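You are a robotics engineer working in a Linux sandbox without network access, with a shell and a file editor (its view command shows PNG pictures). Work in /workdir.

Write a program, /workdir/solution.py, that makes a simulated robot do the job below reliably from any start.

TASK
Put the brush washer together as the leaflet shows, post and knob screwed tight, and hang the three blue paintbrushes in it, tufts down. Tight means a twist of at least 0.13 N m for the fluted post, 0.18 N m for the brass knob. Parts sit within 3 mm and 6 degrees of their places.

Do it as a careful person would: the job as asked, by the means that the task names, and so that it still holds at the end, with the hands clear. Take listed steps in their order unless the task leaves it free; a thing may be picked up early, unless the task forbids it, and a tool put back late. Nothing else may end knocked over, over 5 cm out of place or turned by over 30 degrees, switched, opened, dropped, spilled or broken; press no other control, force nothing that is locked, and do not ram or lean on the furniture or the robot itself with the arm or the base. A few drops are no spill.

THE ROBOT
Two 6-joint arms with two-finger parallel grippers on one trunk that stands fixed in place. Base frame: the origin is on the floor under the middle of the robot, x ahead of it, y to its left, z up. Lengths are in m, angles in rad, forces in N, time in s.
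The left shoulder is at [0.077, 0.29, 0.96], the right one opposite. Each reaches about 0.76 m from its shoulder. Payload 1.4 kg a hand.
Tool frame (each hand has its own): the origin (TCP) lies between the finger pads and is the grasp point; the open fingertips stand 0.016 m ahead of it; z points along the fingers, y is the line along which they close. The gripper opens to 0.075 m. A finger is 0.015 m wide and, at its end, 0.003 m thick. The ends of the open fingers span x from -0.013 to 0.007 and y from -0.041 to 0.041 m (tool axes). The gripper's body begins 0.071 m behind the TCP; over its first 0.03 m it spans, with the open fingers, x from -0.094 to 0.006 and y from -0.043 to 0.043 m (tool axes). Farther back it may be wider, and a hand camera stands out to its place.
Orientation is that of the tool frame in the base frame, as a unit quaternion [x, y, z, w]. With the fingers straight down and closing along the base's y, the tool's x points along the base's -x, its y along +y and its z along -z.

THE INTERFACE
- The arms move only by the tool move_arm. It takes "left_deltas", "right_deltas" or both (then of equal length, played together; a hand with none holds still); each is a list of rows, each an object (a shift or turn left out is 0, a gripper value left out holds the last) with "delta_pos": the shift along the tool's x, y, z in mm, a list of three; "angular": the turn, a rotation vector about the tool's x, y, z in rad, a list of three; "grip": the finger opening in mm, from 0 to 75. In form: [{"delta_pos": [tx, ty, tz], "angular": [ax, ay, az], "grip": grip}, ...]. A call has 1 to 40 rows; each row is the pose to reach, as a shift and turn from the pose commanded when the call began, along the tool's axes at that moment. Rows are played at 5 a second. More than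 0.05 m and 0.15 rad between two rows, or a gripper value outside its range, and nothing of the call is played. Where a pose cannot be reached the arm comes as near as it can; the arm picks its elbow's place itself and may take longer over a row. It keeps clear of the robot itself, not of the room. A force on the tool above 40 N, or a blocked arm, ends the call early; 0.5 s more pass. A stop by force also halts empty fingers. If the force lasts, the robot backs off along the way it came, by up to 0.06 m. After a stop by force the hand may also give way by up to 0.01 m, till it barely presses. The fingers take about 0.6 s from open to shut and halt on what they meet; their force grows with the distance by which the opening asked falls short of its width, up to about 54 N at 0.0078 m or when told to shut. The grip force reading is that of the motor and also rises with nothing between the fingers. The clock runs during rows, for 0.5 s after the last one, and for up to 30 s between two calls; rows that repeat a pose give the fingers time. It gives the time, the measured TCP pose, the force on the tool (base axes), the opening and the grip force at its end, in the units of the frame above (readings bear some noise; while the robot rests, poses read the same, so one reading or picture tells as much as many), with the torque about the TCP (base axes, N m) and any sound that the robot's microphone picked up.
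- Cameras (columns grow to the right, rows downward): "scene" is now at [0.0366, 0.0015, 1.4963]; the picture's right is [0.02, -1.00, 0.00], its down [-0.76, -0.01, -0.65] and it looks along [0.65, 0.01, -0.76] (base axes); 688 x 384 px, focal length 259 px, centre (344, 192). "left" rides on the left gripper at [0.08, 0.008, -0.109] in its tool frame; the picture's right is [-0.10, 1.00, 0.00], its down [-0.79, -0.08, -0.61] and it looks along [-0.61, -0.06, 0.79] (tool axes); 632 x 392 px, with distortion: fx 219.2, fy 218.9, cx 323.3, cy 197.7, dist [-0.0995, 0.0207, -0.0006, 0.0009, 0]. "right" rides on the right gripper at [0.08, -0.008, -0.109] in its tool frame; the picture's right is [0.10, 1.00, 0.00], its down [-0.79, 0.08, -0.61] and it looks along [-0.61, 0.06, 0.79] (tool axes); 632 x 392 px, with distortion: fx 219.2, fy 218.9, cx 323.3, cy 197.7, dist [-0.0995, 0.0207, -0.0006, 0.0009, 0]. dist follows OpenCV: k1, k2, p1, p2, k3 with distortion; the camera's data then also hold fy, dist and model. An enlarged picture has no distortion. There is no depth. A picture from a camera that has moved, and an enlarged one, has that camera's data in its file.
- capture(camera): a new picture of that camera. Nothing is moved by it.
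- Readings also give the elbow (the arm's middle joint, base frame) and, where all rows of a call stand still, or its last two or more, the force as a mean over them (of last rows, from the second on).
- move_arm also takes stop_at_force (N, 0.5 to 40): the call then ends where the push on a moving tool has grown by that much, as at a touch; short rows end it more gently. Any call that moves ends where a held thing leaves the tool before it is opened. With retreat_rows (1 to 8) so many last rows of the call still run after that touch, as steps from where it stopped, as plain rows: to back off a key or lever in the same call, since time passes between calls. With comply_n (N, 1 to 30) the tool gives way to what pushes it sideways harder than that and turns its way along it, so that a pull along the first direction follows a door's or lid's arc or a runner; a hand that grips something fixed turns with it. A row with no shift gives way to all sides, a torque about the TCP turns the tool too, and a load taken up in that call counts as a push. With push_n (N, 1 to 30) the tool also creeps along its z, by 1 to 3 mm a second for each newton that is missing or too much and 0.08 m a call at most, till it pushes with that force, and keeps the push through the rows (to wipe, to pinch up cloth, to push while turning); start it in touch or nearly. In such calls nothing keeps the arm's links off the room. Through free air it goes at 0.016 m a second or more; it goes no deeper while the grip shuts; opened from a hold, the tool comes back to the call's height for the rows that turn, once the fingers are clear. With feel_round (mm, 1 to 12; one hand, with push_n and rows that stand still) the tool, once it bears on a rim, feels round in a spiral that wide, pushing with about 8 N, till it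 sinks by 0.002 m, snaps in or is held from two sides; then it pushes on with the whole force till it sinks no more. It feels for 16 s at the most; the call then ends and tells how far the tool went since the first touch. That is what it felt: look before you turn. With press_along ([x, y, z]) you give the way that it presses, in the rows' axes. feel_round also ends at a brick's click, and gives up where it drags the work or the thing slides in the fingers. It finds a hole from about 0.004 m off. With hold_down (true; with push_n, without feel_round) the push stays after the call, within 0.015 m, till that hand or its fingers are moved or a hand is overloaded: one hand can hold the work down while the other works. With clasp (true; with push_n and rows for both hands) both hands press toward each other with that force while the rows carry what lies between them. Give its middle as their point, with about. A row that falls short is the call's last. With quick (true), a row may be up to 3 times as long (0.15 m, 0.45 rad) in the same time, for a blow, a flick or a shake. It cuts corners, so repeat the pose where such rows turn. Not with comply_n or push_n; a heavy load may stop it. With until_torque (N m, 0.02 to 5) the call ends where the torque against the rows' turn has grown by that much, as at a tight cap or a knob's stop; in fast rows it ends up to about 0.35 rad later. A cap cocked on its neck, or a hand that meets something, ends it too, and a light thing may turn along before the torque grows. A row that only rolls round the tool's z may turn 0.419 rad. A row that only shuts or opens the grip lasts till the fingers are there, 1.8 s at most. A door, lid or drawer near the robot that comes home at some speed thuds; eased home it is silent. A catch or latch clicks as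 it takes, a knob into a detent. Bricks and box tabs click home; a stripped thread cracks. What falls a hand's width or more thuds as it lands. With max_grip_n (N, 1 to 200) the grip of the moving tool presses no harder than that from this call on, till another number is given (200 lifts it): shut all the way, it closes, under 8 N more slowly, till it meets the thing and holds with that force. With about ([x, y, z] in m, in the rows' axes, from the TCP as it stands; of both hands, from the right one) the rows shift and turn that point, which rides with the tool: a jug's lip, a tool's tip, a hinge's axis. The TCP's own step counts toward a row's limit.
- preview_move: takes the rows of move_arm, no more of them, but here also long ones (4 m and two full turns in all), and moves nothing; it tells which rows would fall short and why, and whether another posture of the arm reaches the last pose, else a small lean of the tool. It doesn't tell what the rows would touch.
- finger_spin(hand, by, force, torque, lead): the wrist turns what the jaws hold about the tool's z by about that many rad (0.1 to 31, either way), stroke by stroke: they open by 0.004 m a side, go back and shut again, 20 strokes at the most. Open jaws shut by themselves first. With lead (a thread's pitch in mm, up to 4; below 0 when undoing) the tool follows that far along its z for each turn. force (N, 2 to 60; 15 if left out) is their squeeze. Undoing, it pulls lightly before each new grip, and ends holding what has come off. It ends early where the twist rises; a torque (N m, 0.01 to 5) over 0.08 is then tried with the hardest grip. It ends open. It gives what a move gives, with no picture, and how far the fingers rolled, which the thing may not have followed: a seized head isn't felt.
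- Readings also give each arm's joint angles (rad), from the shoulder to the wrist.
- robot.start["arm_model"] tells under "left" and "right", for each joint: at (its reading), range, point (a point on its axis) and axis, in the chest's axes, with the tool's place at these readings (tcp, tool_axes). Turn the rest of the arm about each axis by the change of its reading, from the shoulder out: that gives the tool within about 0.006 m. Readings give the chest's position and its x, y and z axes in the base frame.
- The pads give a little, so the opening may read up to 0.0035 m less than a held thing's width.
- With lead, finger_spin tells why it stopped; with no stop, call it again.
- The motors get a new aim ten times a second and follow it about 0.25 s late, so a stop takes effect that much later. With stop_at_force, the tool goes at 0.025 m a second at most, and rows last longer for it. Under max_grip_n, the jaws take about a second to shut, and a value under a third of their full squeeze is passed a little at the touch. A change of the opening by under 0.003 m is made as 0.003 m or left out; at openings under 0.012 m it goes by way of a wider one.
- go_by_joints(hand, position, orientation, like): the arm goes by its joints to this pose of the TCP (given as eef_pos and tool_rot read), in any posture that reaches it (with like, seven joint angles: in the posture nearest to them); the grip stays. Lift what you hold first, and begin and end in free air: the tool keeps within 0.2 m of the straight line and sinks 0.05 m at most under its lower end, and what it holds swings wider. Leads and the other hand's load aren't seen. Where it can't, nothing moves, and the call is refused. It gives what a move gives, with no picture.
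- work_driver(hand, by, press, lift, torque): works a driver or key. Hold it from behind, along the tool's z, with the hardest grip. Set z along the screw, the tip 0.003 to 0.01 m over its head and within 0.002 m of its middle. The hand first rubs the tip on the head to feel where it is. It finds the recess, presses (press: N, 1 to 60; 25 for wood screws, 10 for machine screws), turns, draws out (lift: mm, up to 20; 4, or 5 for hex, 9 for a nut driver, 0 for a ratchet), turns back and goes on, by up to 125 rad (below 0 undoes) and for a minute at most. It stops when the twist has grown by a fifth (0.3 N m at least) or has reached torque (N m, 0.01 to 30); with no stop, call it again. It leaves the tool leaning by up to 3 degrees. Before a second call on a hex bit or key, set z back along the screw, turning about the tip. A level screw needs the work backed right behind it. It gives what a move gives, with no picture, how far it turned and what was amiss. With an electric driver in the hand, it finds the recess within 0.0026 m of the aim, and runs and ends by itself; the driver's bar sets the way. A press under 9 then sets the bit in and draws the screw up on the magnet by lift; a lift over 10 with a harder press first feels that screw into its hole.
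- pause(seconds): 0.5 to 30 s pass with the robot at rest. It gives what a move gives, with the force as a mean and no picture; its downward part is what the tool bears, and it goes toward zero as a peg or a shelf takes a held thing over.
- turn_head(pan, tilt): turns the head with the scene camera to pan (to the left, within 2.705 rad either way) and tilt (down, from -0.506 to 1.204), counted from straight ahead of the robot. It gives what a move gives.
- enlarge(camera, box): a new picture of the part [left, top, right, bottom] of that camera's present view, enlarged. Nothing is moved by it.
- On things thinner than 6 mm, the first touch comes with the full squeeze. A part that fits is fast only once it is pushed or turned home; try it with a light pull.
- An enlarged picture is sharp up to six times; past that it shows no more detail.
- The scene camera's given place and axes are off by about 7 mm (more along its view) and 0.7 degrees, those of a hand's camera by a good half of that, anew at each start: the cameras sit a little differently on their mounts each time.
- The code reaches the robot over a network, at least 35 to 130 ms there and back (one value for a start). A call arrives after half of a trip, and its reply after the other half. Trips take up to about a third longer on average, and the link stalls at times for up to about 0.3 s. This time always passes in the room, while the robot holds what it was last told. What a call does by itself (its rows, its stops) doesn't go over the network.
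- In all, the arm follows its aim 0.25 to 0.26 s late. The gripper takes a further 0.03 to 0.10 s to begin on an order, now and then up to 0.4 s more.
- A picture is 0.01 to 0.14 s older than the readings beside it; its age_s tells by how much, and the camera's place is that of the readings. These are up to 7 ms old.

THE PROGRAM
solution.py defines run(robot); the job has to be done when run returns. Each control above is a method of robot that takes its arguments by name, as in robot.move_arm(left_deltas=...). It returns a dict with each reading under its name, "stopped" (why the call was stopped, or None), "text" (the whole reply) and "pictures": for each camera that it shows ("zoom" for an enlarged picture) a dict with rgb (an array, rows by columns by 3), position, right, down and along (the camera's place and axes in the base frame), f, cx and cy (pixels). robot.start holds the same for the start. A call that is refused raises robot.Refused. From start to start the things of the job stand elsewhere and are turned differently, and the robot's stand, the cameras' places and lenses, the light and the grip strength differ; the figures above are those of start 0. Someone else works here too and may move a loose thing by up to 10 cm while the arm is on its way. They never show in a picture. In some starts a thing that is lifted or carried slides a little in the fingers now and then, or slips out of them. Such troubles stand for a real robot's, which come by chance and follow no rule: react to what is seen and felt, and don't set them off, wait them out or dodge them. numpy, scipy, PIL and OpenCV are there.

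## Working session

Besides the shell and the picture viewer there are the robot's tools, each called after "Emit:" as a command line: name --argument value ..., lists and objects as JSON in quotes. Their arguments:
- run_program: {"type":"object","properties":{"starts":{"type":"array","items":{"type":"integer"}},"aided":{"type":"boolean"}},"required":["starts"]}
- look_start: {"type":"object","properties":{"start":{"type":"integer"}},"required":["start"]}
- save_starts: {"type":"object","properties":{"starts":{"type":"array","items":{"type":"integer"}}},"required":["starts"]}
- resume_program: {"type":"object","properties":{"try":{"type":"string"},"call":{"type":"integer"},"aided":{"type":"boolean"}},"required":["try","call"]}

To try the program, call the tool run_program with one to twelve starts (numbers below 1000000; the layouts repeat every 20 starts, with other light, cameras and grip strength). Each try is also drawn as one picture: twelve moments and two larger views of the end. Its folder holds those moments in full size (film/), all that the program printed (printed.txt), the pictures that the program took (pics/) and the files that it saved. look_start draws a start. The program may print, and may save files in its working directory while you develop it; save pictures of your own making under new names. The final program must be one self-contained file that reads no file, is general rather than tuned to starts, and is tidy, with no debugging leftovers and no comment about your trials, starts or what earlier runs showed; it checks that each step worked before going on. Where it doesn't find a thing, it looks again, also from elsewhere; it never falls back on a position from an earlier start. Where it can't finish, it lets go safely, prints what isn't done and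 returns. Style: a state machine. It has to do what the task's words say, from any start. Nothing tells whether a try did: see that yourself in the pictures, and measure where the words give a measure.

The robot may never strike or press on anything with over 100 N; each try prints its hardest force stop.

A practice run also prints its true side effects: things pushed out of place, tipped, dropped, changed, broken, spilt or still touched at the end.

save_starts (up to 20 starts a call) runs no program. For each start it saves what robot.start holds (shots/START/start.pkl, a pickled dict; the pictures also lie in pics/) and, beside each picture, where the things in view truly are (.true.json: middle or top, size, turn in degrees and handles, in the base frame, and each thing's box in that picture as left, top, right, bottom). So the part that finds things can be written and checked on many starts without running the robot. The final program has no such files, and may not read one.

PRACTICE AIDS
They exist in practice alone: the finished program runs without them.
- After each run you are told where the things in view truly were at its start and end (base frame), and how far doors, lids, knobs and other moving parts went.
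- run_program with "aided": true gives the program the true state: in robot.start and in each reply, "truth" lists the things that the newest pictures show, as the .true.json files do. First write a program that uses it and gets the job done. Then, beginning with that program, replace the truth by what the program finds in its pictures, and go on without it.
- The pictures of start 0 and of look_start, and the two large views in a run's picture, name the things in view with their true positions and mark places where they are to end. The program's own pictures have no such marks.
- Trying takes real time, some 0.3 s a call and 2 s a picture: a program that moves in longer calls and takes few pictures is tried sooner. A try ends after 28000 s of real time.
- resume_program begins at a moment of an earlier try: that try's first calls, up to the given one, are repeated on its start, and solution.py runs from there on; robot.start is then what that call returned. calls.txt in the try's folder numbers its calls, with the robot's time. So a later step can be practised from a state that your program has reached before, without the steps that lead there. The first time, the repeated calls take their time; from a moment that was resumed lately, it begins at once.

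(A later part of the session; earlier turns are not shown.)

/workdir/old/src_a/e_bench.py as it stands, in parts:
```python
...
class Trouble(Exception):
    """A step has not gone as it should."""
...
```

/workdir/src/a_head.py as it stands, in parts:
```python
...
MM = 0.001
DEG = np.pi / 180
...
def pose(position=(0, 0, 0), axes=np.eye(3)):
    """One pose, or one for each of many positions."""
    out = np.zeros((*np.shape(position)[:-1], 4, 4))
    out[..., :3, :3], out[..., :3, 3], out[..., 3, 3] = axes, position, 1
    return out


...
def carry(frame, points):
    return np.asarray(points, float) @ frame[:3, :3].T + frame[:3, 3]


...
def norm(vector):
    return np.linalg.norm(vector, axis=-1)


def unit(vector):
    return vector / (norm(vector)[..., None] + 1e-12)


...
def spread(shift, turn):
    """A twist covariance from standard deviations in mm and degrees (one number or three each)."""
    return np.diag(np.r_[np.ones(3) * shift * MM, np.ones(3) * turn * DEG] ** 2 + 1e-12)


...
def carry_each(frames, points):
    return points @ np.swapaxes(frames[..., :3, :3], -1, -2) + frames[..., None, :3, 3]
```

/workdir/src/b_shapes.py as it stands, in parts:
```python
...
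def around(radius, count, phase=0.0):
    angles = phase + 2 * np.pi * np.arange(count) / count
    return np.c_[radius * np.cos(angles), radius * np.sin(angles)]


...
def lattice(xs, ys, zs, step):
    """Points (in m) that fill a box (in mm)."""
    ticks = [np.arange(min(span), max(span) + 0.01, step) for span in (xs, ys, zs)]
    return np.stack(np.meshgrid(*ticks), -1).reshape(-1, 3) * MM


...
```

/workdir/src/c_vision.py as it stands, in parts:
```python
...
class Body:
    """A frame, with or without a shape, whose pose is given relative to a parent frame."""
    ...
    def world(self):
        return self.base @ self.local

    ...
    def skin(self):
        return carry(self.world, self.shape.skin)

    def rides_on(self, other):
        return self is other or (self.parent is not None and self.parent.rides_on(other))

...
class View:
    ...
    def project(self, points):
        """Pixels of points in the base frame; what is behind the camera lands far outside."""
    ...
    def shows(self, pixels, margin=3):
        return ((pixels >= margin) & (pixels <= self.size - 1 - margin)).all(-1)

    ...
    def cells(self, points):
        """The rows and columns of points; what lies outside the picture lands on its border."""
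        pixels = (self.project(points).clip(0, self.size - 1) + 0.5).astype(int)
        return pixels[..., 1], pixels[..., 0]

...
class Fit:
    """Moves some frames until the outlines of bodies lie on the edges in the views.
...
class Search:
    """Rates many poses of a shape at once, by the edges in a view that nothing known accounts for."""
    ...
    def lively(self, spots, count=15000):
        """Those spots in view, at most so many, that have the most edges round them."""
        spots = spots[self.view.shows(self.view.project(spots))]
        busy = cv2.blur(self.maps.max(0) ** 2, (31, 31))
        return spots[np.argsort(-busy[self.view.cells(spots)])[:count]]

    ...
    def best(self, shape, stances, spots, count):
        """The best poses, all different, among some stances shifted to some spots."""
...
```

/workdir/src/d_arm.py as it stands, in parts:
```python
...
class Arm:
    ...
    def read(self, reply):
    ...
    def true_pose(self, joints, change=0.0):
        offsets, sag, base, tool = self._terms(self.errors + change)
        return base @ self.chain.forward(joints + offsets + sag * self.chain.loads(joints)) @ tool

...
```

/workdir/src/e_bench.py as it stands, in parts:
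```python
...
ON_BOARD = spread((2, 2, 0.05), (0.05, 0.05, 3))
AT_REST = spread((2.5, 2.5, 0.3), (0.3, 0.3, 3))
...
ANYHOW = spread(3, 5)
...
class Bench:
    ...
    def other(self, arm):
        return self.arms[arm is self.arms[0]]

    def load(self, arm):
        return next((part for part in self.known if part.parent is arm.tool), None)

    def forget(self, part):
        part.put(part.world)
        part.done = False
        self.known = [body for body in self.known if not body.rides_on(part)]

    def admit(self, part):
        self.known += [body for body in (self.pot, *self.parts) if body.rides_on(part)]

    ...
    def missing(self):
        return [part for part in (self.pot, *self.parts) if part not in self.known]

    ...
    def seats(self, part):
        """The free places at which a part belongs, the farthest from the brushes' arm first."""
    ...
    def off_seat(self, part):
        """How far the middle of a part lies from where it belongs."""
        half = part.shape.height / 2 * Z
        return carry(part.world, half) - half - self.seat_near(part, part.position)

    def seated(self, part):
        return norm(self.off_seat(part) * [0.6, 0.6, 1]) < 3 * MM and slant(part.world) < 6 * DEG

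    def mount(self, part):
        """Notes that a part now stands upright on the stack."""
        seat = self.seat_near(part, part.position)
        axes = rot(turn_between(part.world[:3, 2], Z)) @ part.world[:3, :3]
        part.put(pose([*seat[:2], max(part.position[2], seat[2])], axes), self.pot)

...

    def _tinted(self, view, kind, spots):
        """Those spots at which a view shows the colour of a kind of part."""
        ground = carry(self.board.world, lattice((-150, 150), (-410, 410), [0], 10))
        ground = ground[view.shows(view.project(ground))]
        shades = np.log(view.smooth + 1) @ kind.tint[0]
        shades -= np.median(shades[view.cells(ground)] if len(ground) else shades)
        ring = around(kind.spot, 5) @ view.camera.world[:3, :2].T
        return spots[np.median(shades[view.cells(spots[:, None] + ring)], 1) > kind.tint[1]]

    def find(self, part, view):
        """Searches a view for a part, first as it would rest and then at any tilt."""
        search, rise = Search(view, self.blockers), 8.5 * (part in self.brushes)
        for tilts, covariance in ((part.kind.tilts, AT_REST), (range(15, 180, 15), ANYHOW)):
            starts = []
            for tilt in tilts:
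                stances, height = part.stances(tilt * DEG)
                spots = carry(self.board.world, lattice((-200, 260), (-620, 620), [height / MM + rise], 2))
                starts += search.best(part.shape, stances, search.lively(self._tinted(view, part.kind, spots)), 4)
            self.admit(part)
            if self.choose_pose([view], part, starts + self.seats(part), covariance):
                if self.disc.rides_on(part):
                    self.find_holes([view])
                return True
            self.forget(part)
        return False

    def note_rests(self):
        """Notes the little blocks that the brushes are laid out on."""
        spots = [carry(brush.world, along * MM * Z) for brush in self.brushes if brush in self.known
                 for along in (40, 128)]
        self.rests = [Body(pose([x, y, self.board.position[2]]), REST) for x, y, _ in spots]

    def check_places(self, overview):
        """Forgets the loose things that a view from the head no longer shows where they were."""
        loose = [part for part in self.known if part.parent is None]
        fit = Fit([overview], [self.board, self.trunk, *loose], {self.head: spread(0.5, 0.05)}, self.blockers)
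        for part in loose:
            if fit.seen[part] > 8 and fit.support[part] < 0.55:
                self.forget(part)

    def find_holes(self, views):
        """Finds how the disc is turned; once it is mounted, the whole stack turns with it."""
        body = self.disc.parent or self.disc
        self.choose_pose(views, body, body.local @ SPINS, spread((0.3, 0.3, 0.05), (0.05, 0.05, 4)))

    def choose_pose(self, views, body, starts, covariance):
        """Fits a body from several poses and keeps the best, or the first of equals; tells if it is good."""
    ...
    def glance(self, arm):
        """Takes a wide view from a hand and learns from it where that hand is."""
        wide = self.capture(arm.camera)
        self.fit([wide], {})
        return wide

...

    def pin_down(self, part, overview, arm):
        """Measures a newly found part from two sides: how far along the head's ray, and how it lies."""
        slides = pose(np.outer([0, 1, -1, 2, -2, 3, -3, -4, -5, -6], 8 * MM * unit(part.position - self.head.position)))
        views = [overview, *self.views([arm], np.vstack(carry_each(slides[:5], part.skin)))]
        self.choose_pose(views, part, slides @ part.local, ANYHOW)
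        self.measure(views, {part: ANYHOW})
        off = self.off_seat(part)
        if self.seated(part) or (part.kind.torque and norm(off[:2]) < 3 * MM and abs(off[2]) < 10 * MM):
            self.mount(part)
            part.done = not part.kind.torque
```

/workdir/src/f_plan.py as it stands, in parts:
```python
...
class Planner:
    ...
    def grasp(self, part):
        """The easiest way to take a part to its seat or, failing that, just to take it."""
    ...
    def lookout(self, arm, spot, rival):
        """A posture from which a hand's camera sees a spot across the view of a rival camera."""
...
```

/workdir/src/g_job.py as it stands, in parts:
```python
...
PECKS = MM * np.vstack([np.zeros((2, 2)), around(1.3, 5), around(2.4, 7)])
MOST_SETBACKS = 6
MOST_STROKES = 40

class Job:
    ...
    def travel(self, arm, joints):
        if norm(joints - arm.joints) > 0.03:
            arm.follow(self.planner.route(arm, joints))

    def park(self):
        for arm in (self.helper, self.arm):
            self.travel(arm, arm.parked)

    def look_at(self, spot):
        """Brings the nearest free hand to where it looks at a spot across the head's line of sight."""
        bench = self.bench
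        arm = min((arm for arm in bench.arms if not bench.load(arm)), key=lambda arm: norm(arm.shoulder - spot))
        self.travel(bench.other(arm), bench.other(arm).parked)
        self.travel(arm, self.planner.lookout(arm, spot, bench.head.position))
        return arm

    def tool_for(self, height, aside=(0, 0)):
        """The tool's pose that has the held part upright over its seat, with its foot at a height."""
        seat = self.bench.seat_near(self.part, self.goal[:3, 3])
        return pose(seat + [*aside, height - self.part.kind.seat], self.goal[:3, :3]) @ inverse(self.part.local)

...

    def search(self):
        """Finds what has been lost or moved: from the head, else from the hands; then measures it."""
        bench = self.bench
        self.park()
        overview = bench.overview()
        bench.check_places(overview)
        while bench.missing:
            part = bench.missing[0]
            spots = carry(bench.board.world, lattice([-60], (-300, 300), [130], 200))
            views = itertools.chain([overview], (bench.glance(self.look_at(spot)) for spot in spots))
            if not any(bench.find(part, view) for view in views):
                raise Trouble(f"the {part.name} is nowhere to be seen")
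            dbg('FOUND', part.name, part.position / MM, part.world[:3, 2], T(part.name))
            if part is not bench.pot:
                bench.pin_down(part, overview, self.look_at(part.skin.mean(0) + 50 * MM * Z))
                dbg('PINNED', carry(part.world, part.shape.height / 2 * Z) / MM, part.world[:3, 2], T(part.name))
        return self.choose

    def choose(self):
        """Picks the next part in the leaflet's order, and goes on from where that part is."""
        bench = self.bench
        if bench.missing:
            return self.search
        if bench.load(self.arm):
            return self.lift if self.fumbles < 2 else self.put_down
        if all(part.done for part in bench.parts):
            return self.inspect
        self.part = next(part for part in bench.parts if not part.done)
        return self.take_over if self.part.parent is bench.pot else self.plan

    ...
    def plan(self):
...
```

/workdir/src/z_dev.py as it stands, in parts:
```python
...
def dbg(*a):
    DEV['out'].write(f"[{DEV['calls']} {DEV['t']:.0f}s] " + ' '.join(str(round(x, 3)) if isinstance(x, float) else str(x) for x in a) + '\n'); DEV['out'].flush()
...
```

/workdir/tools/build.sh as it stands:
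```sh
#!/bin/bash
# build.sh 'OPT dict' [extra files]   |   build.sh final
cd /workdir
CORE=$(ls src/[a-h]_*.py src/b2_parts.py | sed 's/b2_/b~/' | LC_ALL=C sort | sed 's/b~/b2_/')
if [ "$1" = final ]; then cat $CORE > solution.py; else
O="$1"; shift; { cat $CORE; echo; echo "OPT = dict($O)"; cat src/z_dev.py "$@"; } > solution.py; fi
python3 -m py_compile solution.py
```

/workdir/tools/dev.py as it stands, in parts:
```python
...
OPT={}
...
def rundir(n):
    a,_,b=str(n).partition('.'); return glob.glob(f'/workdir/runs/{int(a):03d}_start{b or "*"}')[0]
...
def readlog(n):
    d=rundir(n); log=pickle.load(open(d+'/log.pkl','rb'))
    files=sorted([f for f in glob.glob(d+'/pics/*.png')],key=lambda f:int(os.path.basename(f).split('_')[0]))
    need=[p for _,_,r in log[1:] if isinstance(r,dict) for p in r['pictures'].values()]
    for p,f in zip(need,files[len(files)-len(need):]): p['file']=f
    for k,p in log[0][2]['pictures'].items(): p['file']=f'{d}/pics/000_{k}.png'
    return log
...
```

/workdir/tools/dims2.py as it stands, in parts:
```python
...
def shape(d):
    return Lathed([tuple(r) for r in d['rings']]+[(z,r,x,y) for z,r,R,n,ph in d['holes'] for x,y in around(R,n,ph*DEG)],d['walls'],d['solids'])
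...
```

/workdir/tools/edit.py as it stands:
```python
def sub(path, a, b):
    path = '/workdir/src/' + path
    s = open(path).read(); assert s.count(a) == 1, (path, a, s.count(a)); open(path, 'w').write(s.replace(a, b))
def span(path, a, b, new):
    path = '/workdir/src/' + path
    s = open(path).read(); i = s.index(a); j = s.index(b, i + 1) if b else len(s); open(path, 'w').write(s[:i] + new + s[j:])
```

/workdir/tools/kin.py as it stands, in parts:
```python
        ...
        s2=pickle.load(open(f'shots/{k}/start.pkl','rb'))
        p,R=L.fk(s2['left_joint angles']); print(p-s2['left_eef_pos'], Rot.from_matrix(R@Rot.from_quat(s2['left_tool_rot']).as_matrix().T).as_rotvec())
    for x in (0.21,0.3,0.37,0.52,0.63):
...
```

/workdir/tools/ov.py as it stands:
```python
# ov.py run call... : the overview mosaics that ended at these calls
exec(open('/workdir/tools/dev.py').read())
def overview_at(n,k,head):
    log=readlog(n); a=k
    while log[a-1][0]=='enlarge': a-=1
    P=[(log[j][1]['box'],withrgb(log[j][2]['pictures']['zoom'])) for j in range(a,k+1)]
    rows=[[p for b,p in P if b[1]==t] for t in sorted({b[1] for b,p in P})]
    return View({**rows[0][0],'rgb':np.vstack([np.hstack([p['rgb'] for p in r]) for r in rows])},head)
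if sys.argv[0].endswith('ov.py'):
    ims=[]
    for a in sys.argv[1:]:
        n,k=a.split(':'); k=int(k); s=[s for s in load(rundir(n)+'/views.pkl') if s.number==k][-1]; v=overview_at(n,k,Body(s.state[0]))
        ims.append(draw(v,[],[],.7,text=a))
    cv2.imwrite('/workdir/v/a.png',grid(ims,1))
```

```bash
cd /workdir; for d in runs/018* runs/017*; do echo $d; grep -A1 'STATE search' $d/dbg.txt | grep '   fit' | cut -c1-220; done | head -50; for n in 0 3 7 14; do python3 -c "
import json
T=json.load(open('shots/$n/pics/000_scene.true.json'))['things']
print([(t['name'],t.get('centre',t.get('top')),t.get('size'),t.get('yaw'),t.get('tilt')) for t in T if 'brush' not in t['name'] and t['name'].split()[-1] not in ('sieve','post','disc','knob')])"; done
```

```text
runs/018_start14
[58 88s]    fit [58] scene[-0.   0.   0.2 -0.   0.  -0. ] boa:0.96/505 tru:0.99/197 pot:0.83/185 dis:0.96/97 kno:0.96/24 bru:0.88/65 bru:0.94/64 bru:0.92/65 pos:0.75/48 0.2s
[143 201s]    fit [143] scene[ 0.  -0.5 -0.1  0.   0.   0. ] boa:0.98/505 tru:0.99/197 pot:0.85/154 dis:0.93/97 kno:1.00/24 bru:0.88/65 bru:0.92/64 bru:0.91/65 0.2s
[382 662s]    fit [382] scene[ 0.  -0.5  0.3  0.   0.   0. ] boa:0.99/517 tru:0.99/197 pot:0.84/144 kno:0.96/24 bru:0.89/65 bru:0.97/64 bru:0.92/65 0.2s
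[513 825s]    fit [513] scene[ 0.  -0.3 -0.   0.  -0.   0. ] boa:0.96/509 tru:0.99/197 pot:0.68/114 bru:0.88/65 bru:0.94/64 bru:0.94/65 0.2s
[906 1537s]    fit [906] scene[ 0.  -0.3 -0.1  0.   0.   0. ] boa:0.96/510 tru:0.99/197 pot:0.56/112 bru:0.89/64 bru:0.92/65 0.1s
[922 1560s]    fit [922] scene[-0.  -0.3 -0.   0.  -0.   0. ] boa:0.96/505 tru:0.99/197 pot:0.60/112 bru:0.92/64 bru:0.91/65 bru:0.79/66 0.2s
[934 1568s]    fit [934] scene[-0.  -0.2 -0.   0.  -0.   0. ] boa:0.95/506 tru:0.99/197 pot:0.58/112 bru:0.92/64 bru:0.89/65 bru:0.82/66 0.2s
[946 1577s]    fit [946] scene[-0.  -0.1 -0.   0.  -0.   0. ] boa:0.96/506 tru:1.00/197 pot:0.58/112 bru:0.89/64 bru:0.92/65 bru:0.82/66 0.2s
[959 1586s]    fit [959] scene[-0.  -0.1 -0.   0.  -0.   0. ] boa:0.95/506 tru:1.00/197 pot:0.62/112 bru:0.89/64 bru:0.91/65 bru:0.83/66 0.2s
[971 1595s]    fit [971] scene[-0. -0. -0.  0. -0.  0.] boa:0.95/506 tru:0.99/197 pot:0.65/112 bru:0.89/64 bru:0.89/65 bru:0.82/66 0.2s
[984 1605s]    fit [984] scene[-0.  -0.1  0.   0.  -0.   0. ] boa:0.95/506 tru:1.00/197 pot:0.65/112 bru:0.89/64 bru:0.92/65 bru:0.83/66 0.2s
[997 1615s]    fit [997] scene[ 0. -0.  0.  0.  0.  0.] boa:0.95/506 tru:1.00/197 pot:0.65/112 bru:0.89/64 bru:0.89/65 bru:0.80/66 0.2s
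[1010 1624s]    fit [1010] scene[ 0. -0. -0.  0.  0. -0.] boa:0.94/506 tru:1.00/197 pot:0.62/112 bru:0.91/64 bru:0.91/65 bru:0.80/66 0.2s
[1022 1633s]    fit [1022] scene[ 0. -0. -0.  0.  0.  0.] boa:0.95/506 tru:0.99/197 pot:0.67/112 bru:0.88/64 bru:0.91/65 bru:0.79/66 0.3s
[1034 1641s]    fit [1034] scene[-0. -0.  0.  0. -0.  0.] boa:0.95/506 tru:1.00/197 pot:0.67/112 bru:0.88/64 bru:0.91/65 bru:0.82/66 0.2s
runs/018_start15
[62 102s]    fit [62] scene[ 0.1 -0.2  0.2  0.   0.   0. ] boa:0.95/648 pot:0.88/232 dis:0.96/120 kno:1.00/30 bru:0.90/79 bru:0.89/79 bru:0.91/78 pos:0.62/56 0.3s
[82 135s]    fit [82] scene[ 0.1 -0.1  0.1  0.   0.   0. ] boa:0.95/648 pot:0.88/232 dis:0.93/120 kno:1.00/30 bru:0.91/79 bru:0.89/79 bru:0.91/78 pos:0.66/56 0.2s
[175 270s]    fit [175] scene[-0.1 -0.3 -0.   0.  -0.   0. ] boa:0.96/648 pot:0.85/192 dis:0.93/120 kno:1.00/30 bru:0.92/79 bru:0.91/79 bru:0.92/78 0.2s
[385 721s]    fit [385] scene[ 0.2 -0.8  0.5  0.   0.   0. ] boa:0.95/649 pot:0.47/181 kno:1.00/30 bru:0.91/79 bru:0.86/79 bru:0.90/78 0.2s
[418 782s]    fit [418] scene[ 0.1 -0.4  0.2  0.   0.   0. ] boa:0.95/649 kno:1.00/30 bru:0.92/79 bru:0.85/79 bru:0.90/78 0.1s
[486 872s]    fit [486] scene[ 0.2 -0.2  0.1  0.   0.   0. ] boa:0.93/649 bru:0.94/79 bru:0.85/79 bru:0.90/78 pot:0.81/143 0.2s
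[754 1426s]    fit [754] scene[ 0.1 -0.1 -0.   0.  -0.   0. ] boa:0.93/648 bru:0.87/79 bru:0.88/78 pot:0.44/142 0.2s
[788 1482s]    fit [788] scene[-0.   0.2 -0.  -0.  -0.  -0. ] boa:0.94/648 bru:0.85/79 bru:0.06/78 pot:0.82/142 0.1s
[829 1554s]    fit [829] scene[ 0.2 -1.7 -0.3  0.1 -0.   0. ] boa:0.88/649 bru:0.89/79 pot:0.55/141 bru:0.72/82 bru:0.00/74 0.2s
[985 1791s]    fit [985] scene[-0.4  0.   0.1  0.  -0.   0. ] boa:0.95/645 pot:0.50/141 0.1s
[1002 1821s]    fit [1002] scene[ 0.1  0.   0.1 -0.   0.   0. ] boa:0.93/644 pot:0.82/141 bru:0.62/69 0.3s
[1016 1833s]    fit [1016] scene[ 0.1  0.   0.1 -0.   0.  -0. ] boa:0.93/645 pot:0.84/141 bru:0.62/69 0.1s
[1030 1845s]    fit [1030] scene[ 0.1 -0.   0.  -0.   0.  -0. ] boa:0.93/645 pot:0.84/141 bru:0.59/69 0.2s
[1042 1854s]    fit [1042] scene[ 0. -0.  0.  0.  0. -0.] boa:0.92/645 pot:0.84/141 bru:0.62/69 0.2s
[1054 1863s]    fit [1054] scene[-0.  0. -0. -0. -0.  0.] boa:0.92/645 pot:0.85/141 bru:0.61/69 0.2s
runs/018_start8
[57 94s]    fit [57] scene[-0.  -0.1  0.1  0.   0.  -0. ] boa:1.00/297 tru:0.94/266 pot:0.80/256 dis:0.95/132 kno:0.94/32 bru:0.96/89 bru:0.90/87 bru:0.91/88 pos:0.77/56 0.3s
[143 227s]    fit [143] scene[-0. -0.  0.  0.  0.  0.] boa:1.00/297 tru:0.94/266 pot:0.89/219 dis:0.95/132 kno:0.97/32 bru:0.94/89 bru:0.91/87 bru:0.91/88 0.2s
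[168 263s]    fit [168] scene[ 0.   0.1  0.  -0.   0.  -0. ] boa:0.99/297 tru:0.94/266 pot:0.89/217 dis:0.96/126 kno:0.94/32 bru:0.96/89 bru:0.90/87 bru:0.91/88 pos:0.78/54 0.2s
[351 641s]    fit [351] scene[ 0.2 -1.4  0.4  0.1  0.   0. ] boa:1.00/304 tru:0.95/265 pot:0.90/210 kno:0.97/31 bru:0.90/89 bru:0.91/87 bru:0.91/88 0.2s
[381 685s]    fit [381] scene[ 0.1 -0.9  0.1  0.   0.   0. ] boa:1.00/304 tru:0.95/265 pot:0.84/210 kno:0.94/31 bru:0.90/89 bru:0.93/87 bru:0.89/88 0.2s
[472 828s]    fit [472] scene[ 0.1  0.2  0.1 -0.   0.  -0. ] boa:1.00/304 tru:0.95/265 pot:0.87/150 bru:0.91/89 bru:0.92/87 bru:0.90/88 0.2s
[684 1285s]    fit [684] scene[-0.1 -0.2 -0.1  0.  -0.   0. ] boa:0.99/304 tru:0.95/265 pot:0.47/152 bru:0.93/87 bru:0.92/88 0.2s
[710 1325s]    fit [710] scene[-0.  -0.2 -0.   0.  -0.   0. ] boa:1.00/304 tru:0.95/265 bru:0.94/87 bru:0.89/88 pot:0.90/152 0.2s
[730 1354s]    fit [730] scene[-0.1  0.4 -0.  -0.  -0.  -0. ] boa:1.00/304 tru:0.95/265 bru:0.93/87 bru:0.91/88 pot:0.89/151 bru:0.92/83 0.2s
runs/018_start9
[57 93s]    fit [57] scene[-0.  -0.4  0.   0.  -0.   0. ] boa:0.99/551 tru:0.99/216 pot:0.62/198 dis:0.95/107 kno:0.90/29 bru:0.85/68 bru:0.91/68 bru:0.90/67 pos:0.78/50 0.2s
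[72 124s]    fit [72] scene[-0.  -0.2 -0.   0.  -0.   0. ] boa:0.99/551 tru:0.99/216 pot:0.61/198 dis:0.96/107 kno:0.90/29 bru:0.88/68 bru:0.91/68 bru:0.90/67 pos:0.76/50 0.4s
[87 155s]    fit [87] scene[-0.  -0.1 -0.   0.  -0.   0. ] boa:0.99/551 tru:0.99/216 pot:0.61/198 dis:0.96/107 kno:0.93/29 bru:0.88/68 bru:0.93/68 bru:0.90/67 pos:0.78/50 0.2s
[102 186s]    fit [102] scene[ 0.  -0.1 -0.   0.   0.   0. ] boa:0.99/551 tru:0.99/216 pot:0.61/198 dis:0.95/107 kno:0.93/29 bru:0.87/68 bru:0.90/68 bru:0.91/67 pos:0.74/50 0.2s
[117 219s]    fit [117] scene[ 0. -0.  0.  0.  0.  0.] boa:0.99/551 tru:0.99/216 pot:0.60/198 dis:0.96/107 kno:0.93/29 bru:0.87/68 bru:0.90/68 bru:0.90/67 pos:0.76/50 0.2s
[132 250s]    fit [132] scene[-0. -0. -0.  0. -0. -0.] boa:0.99/551 tru:0.99/216 pot:0.63/198 dis:0.96/107 kno:0.90/29 bru:0.91/68 bru:0.90/68 bru:0.90/67 pos:0.74/50 0.2s
[147 283s]    fit [147] scene[-0.  0. -0. -0. -0.  0.] boa:0.99/551 tru:0.99/216 pot:0.61/198 dis:0.97/107 kno:0.90/29 bru:0.87/68 bru:0.88/68 bru:0.91/67 pos:0.74/50 0.2s
[('washer pot', [0.52, -0.045, 0.767], [0.117, 0.117, 0.051], -90.0, 0)]
[('washer pot', [0.47, 0.055, 0.767], [0.117, 0.117, 0.051], -90.0, 0)]
[('washer pot', [0.37, 0.105, 0.767], [0.117, 0.117, 0.051], -90.0, 0)]
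[]
```

View /workdir/start0/pics/000_scene.png

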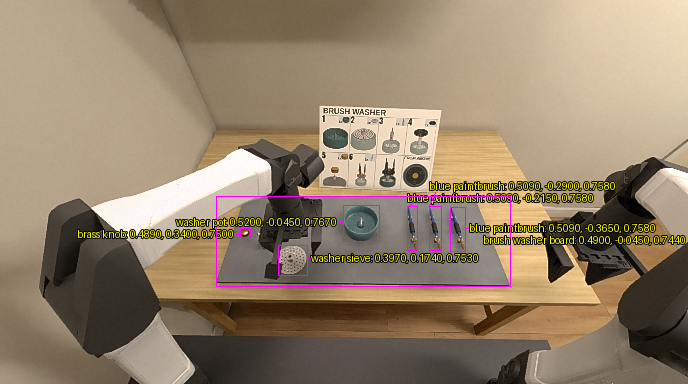

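```bash
cd /workdir; cp -r src old/src_c; ls runs/018_start14/st | tail -8; cat > /tmp/q.py <<'E'
exec(open('/workdir/tools/dev.py').read())
f=sorted(glob.glob(rundir('18.14')+'/st/*plan.pkl'))[-1]; print(f)
job=load(f); b=job.bench; p=job.planner; part=job.part
print(part.position, part.world[:3,2], b.board.position, b.pot.position)
def go(t):
    g=p.grasp(part); print(t,g.arm.side,g.ease,np.arctan2(-g.hold[2,0],-g.hold[2,2])/DEG,(part.world@g.hold)[:3,2])
go('as is')
fx=b.fixtures; b.fixtures=[fx[0],fx[2]]; go('no leaflet'); b.fixtures=fx
E
python3 /tmp/q.py
```

```text
1022_choose.pkl
1022_plan.pkl
1022_recover.pkl
1026_search.pkl
1034_choose.pkl
1034_give_up.pkl
1034_plan.pkl
1034_recover.pkl
/workdir/runs/018_start14/st/1034_plan.pkl
[ 0.6  -0.15  0.75] [0.47 0.88 0.  ] [0.49 0.01 0.74] [0.52 0.   0.74]
as is left -0.10134641094780768 -110.0 [ 0.02  0.38 -0.92]
no leaflet left -0.10134641094780768 -110.0 [ 0.02  0.38 -0.92]
```

```bash
cd /workdir; cat > /tmp/e.py <<'E'
exec(open('/workdir/tools/edit.py').read())
span('e_bench.py','    def _tinted(','    def note_rests','''    def _tinted(self, view, kind, spots):
        """Those spots at which a view shows the colour of a kind of part, and not a known part of that kind."""
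        ground = carry(self.board.world, lattice((-150, 150), (-410, 410), [0], 10))
        ground = ground[view.shows(view.project(ground))]
        shades = np.log(view.smooth + 1) @ kind.tint[0]
        shades -= np.median(shades[view.cells(ground)] if len(ground) else shades)
        for twin in self.known:
            if twin.shape is kind.shape:
                cv2.fillConvexPoly(shades, cv2.convexHull(np.int32(view.cells(twin.skin))[::-1].T.copy()), -9)
        ring = around(kind.spot, 5) @ view.camera.world[:3, :2].T
        return spots[np.median(shades[view.cells(spots[:, None] + ring)], 1) > kind.tint[1]]

    def find(self, part, view):
        """Searches a view for a part, first as it would rest and then at any tilt, and on other things."""
        search = Search(view, self.blockers)
        resting = [(tilt, 8.5 * (part in self.brushes)) for tilt in part.kind.tilts]
        fallen = [(tilt, 8) for tilt in range(15, 180, 15)] + [(tilt, 46) for tilt in (0, 15, 90)]
        for lies, covariance in ((resting, AT_REST), (fallen, ANYHOW)):
            starts = []
            for tilt, rise in lies:
                stances, height = part.stances(tilt * DEG)
                spots = carry(self.board.world, lattice((-200, 260), (-620, 620), [height / MM + rise], 2))
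                starts += search.best(part.shape, stances, search.lively(self._tinted(view, part.kind, spots)), 4)
            self.admit(part)
            if self.choose_pose([view], part, starts + self.seats(part), covariance):
                if self.disc.rides_on(part):
                    self.find_holes([view])
                return True
            self.forget(part)
        return False

''')
span('e_bench.py','    def check_places(','    def find_holes','''    def check_places(self, overview):
        """Forgets the loose things that a view from the head no longer shows where they were."""
        fit = self.fit([overview], {self.head: spread(0.5, 0.05), self.pot: ON_BOARD})
        for part in [part for part in self.known if part.parent is None]:
            if fit.seen[part] > 8 and fit.support[part] < 0.5:
                self.forget(part)

''')
span('e_bench.py','    def pin_down(',None,'''    def pin_down(self, part, first, arm):
        """Measures a part that was found in a first view from a second side; tells if it is truly there."""
        slide = 8 * MM * unit(part.position - first.camera.position)
        slides = pose(np.outer([0, 1, -1, 2, -2, 3, -3, -4, -5], slide))
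        views = self.views([arm], np.vstack(carry_each(slides[:5], part.skin)))
        self.choose_pose([first, *views], part, slides @ part.local, ANYHOW)
        self.fit([first, *views], {part: ANYHOW})
        second = Fit(views, [part], {part: spread(0.3, 0.3)}, self.blockers)
        if second.seen[part] > 12 and second.support[part] < 0.45:
            self.forget(part)
            return False
        off = self.off_seat(part)
        if self.seated(part) or (part.kind.torque and norm(off[:2]) < 3 * MM and abs(off[2]) < 10 * MM):
            self.mount(part)
            part.done = not part.kind.torque
        return True


''')
span('g_job.py','    def search(self):','    def choose(self)','''    def search(self):
        """Finds what has been lost or moved: from the head, else from the hands, all along the board."""
        bench = self.bench
        self.park()
        overview = bench.overview()
        bench.check_places(overview)
        while bench.missing:
            part = bench.missing[0]
            spots = carry(bench.board.world, np.array(LOOK_SPOTS) * MM)
            views = itertools.chain([overview], (bench.glance(self.look_at(spot)) for spot in spots))
            if not any(self.locate(part, view) for view in views):
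                raise Trouble(f"the {part.name} is nowhere to be seen")
        return self.choose

''')
span('g_job.py','    def look_at(','    def tool_for','''    def look_at(self, spot, rival=None):
        """Brings the nearest free hand to where it looks at a spot across another camera's line of sight."""
        bench = self.bench
        arm = min((arm for arm in bench.arms if not bench.load(arm)), key=lambda arm: norm(arm.shoulder - spot))
        self.travel(bench.other(arm), bench.other(arm).parked)
        self.travel(arm, self.planner.lookout(arm, spot, (rival or bench.head).position))
        return arm

    def locate(self, part, view):
        """Searches a view for a part and makes sure of it from another side; tells if it was found."""
        if not self.bench.find(part, view):
            return False
        dbg('FOUND', part.name, carry(part.world, part.shape.height / 2 * Z) / MM, part.world[:3, 2], T(part.name))
        view.camera = Body(view.camera.world)
        if part is self.bench.pot:
            return True
        good = self.bench.pin_down(part, view, self.look_at(part.skin.mean(0) + 50 * MM * Z, view.camera))
        dbg('PINNED', good, carry(part.world, part.shape.height / 2 * Z) / MM, part.world[:3, 2], T(part.name))
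        return good

''')
sub('g_job.py','MOST_SETBACKS = 6\n','LOOK_SPOTS = [(90, 60, 100), (90, -60, 100), (0, 220, 130), (0, -220, 130)]\nMOST_SETBACKS = 14\n')
E
python3 /tmp/e.py; tools/build.sh ""; cat > /tmp/q.py <<'E'
sys_argv=None
exec(open('/workdir/tools/ov.py').read())
OPT['fits']=0
for n,st,k in (('18.9','0049_search',57),('18.15','0746_search',754)):
    f=sorted(glob.glob(rundir(n)+'/st/*search.pkl')); f=[x for x in f if int(os.path.basename(x)[:4])<k][-1]
    job=load(f); b=job.bench
    log=readlog(n)
    r=[r for _,_,r in log[:k] if isinstance(r,dict) and 'left_eef_pos' in r][-1]
    for a in b.arms: a.read(r)
    v=overview_at(n,k,b.head); b.check_places(v); print([p.name for p in b.missing])
    for part in b.missing:
        t=time.time(); ok=b.find(part,v); print(ok,carry(part.world, part.shape.height / 2 * Z)/MM,part.world[:3,2],time.time()-t)
    for s in carry(b.board.world,np.array(LOOK_SPOTS)*MM):
        arm=min(b.arms,key=lambda arm: norm(arm.shoulder - s)); j=job.planner.lookout(arm,s,b.head.position); c=arm.true_pose(j)@arm.camera.local; print(arm.side,s,c[:3,3],c[:3,2])
E
python3 /tmp/q.py | cut -c1-400
```

```text
['sieve']
[0 0s]    choose sieve 12/0.53/69 0/0.33/60 1/0.36/59 1/0.31/68 5/0.49/69
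[0 0s]    choose sieve 17/0.66/71 15/0.67/71 15/0.66/72 15/0.70/72 5/0.43/74 4/0.41/74 4/0.36/74 9/0.51/72 27/0.71/73 7/0.41/74 1/0.27/80 1/0.26/86 31/0.72/74 32/0.69/74 20/0.79/58 19/0.74/58 6/1.00/37 7/0.49/67 5/0.47/66 1/0.34/62 17/0.61/46 17/0.62/47 10/0.54/47 1/0.31/88 12/0.47/72 14/0.65/70 11/0.49/72 7/0.60/70 22/0.97/29 22/1.00/29 2/0.29/48 20/1.00/28 18/0.97/30 18/1.00/30 1/0.35/42 -2/0.00
True [431.47 126.55 801.28] [-0.08  0.05  1.  ] 26.500427722930908
left [0.53 0.17 0.84] [0.45 0.39 0.89] [ 0.81 -0.58  0.05]
left [0.53 0.05 0.84] [0.49 0.28 0.89] [ 0.7  -0.71  0.05]
left [0.44 0.33 0.87] [0.29 0.51 0.92] [ 0.96 -0.27  0.05]
right [ 0.44 -0.11  0.87] [ 0.36 -0.34  0.92] [0.81 0.58 0.05]
['brush']
[0 0s]    choose brush 2/0.34/78 1/0.27/78 -1/0.27/80 3/0.40/80 -5/0.07/74 -2/0.21/72 -6/0.05/72
[0 0s]    choose brush 13/0.51/62 2/0.32/61 2/0.29/62 2/0.31/71 -2/0.22/76 4/0.41/37 -3/0.20/80 -2/0.22/75 2/0.26/80 -0/0.32/83 3/0.35/81 -0/0.25/83 4/0.38/83 0/0.33/81 3/0.40/61 -1/0.29/75 4/0.59/86 2/0.33/87 -0/0.19/84 2/0.29/84 -3/0.18/84 1/0.43/78 1/0.34/78 -3/0.08/88 -3/0.19/90 1/0.30/81 0/0.29/71 4/0.44/72 -0/0.22/77 2/0.60/49 2/0.29/82 -0/0.25/84 1/0.26/90 -5/0.13/86 -2/0.24/79 4/0.30/90 -5
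False [ 735.98 -204.52  832.83] [-0.2   0.17  0.97] 13.667254447937012
right [ 0.58 -0.03  0.84] [ 0.54 -0.27  0.89] [0.7  0.71 0.05]
right [ 0.58 -0.15  0.84] [ 0.5  -0.38  0.89] [0.81 0.58 0.05]
left [0.49 0.13 0.87] [0.41 0.35 0.92] [ 0.81 -0.58  0.05]
right [ 0.49 -0.31  0.87] [ 0.34 -0.49  0.92] [0.96 0.27 0.05]
```

```bash
cd /workdir; sed -i 's/^LOOK_SPOTS = .*/LOOK_SPOTS = [(90, 60, 50), (90, -60, 50), (0, 220, 70), (0, -220, 70)]/' src/g_job.py; tools/build.sh ""; grep -c _drops solution.py; grep -n 'LOOK_SPOTS\|MOST_SETBACKS =' solution.py
```

```text
0
1245:LOOK_SPOTS = [(90, 60, 50), (90, -60, 50), (0, 220, 70), (0, -220, 70)]
1246:MOST_SETBACKS = 14
1392:            spots = carry(bench.board.world, np.array(LOOK_SPOTS) * MM)
```

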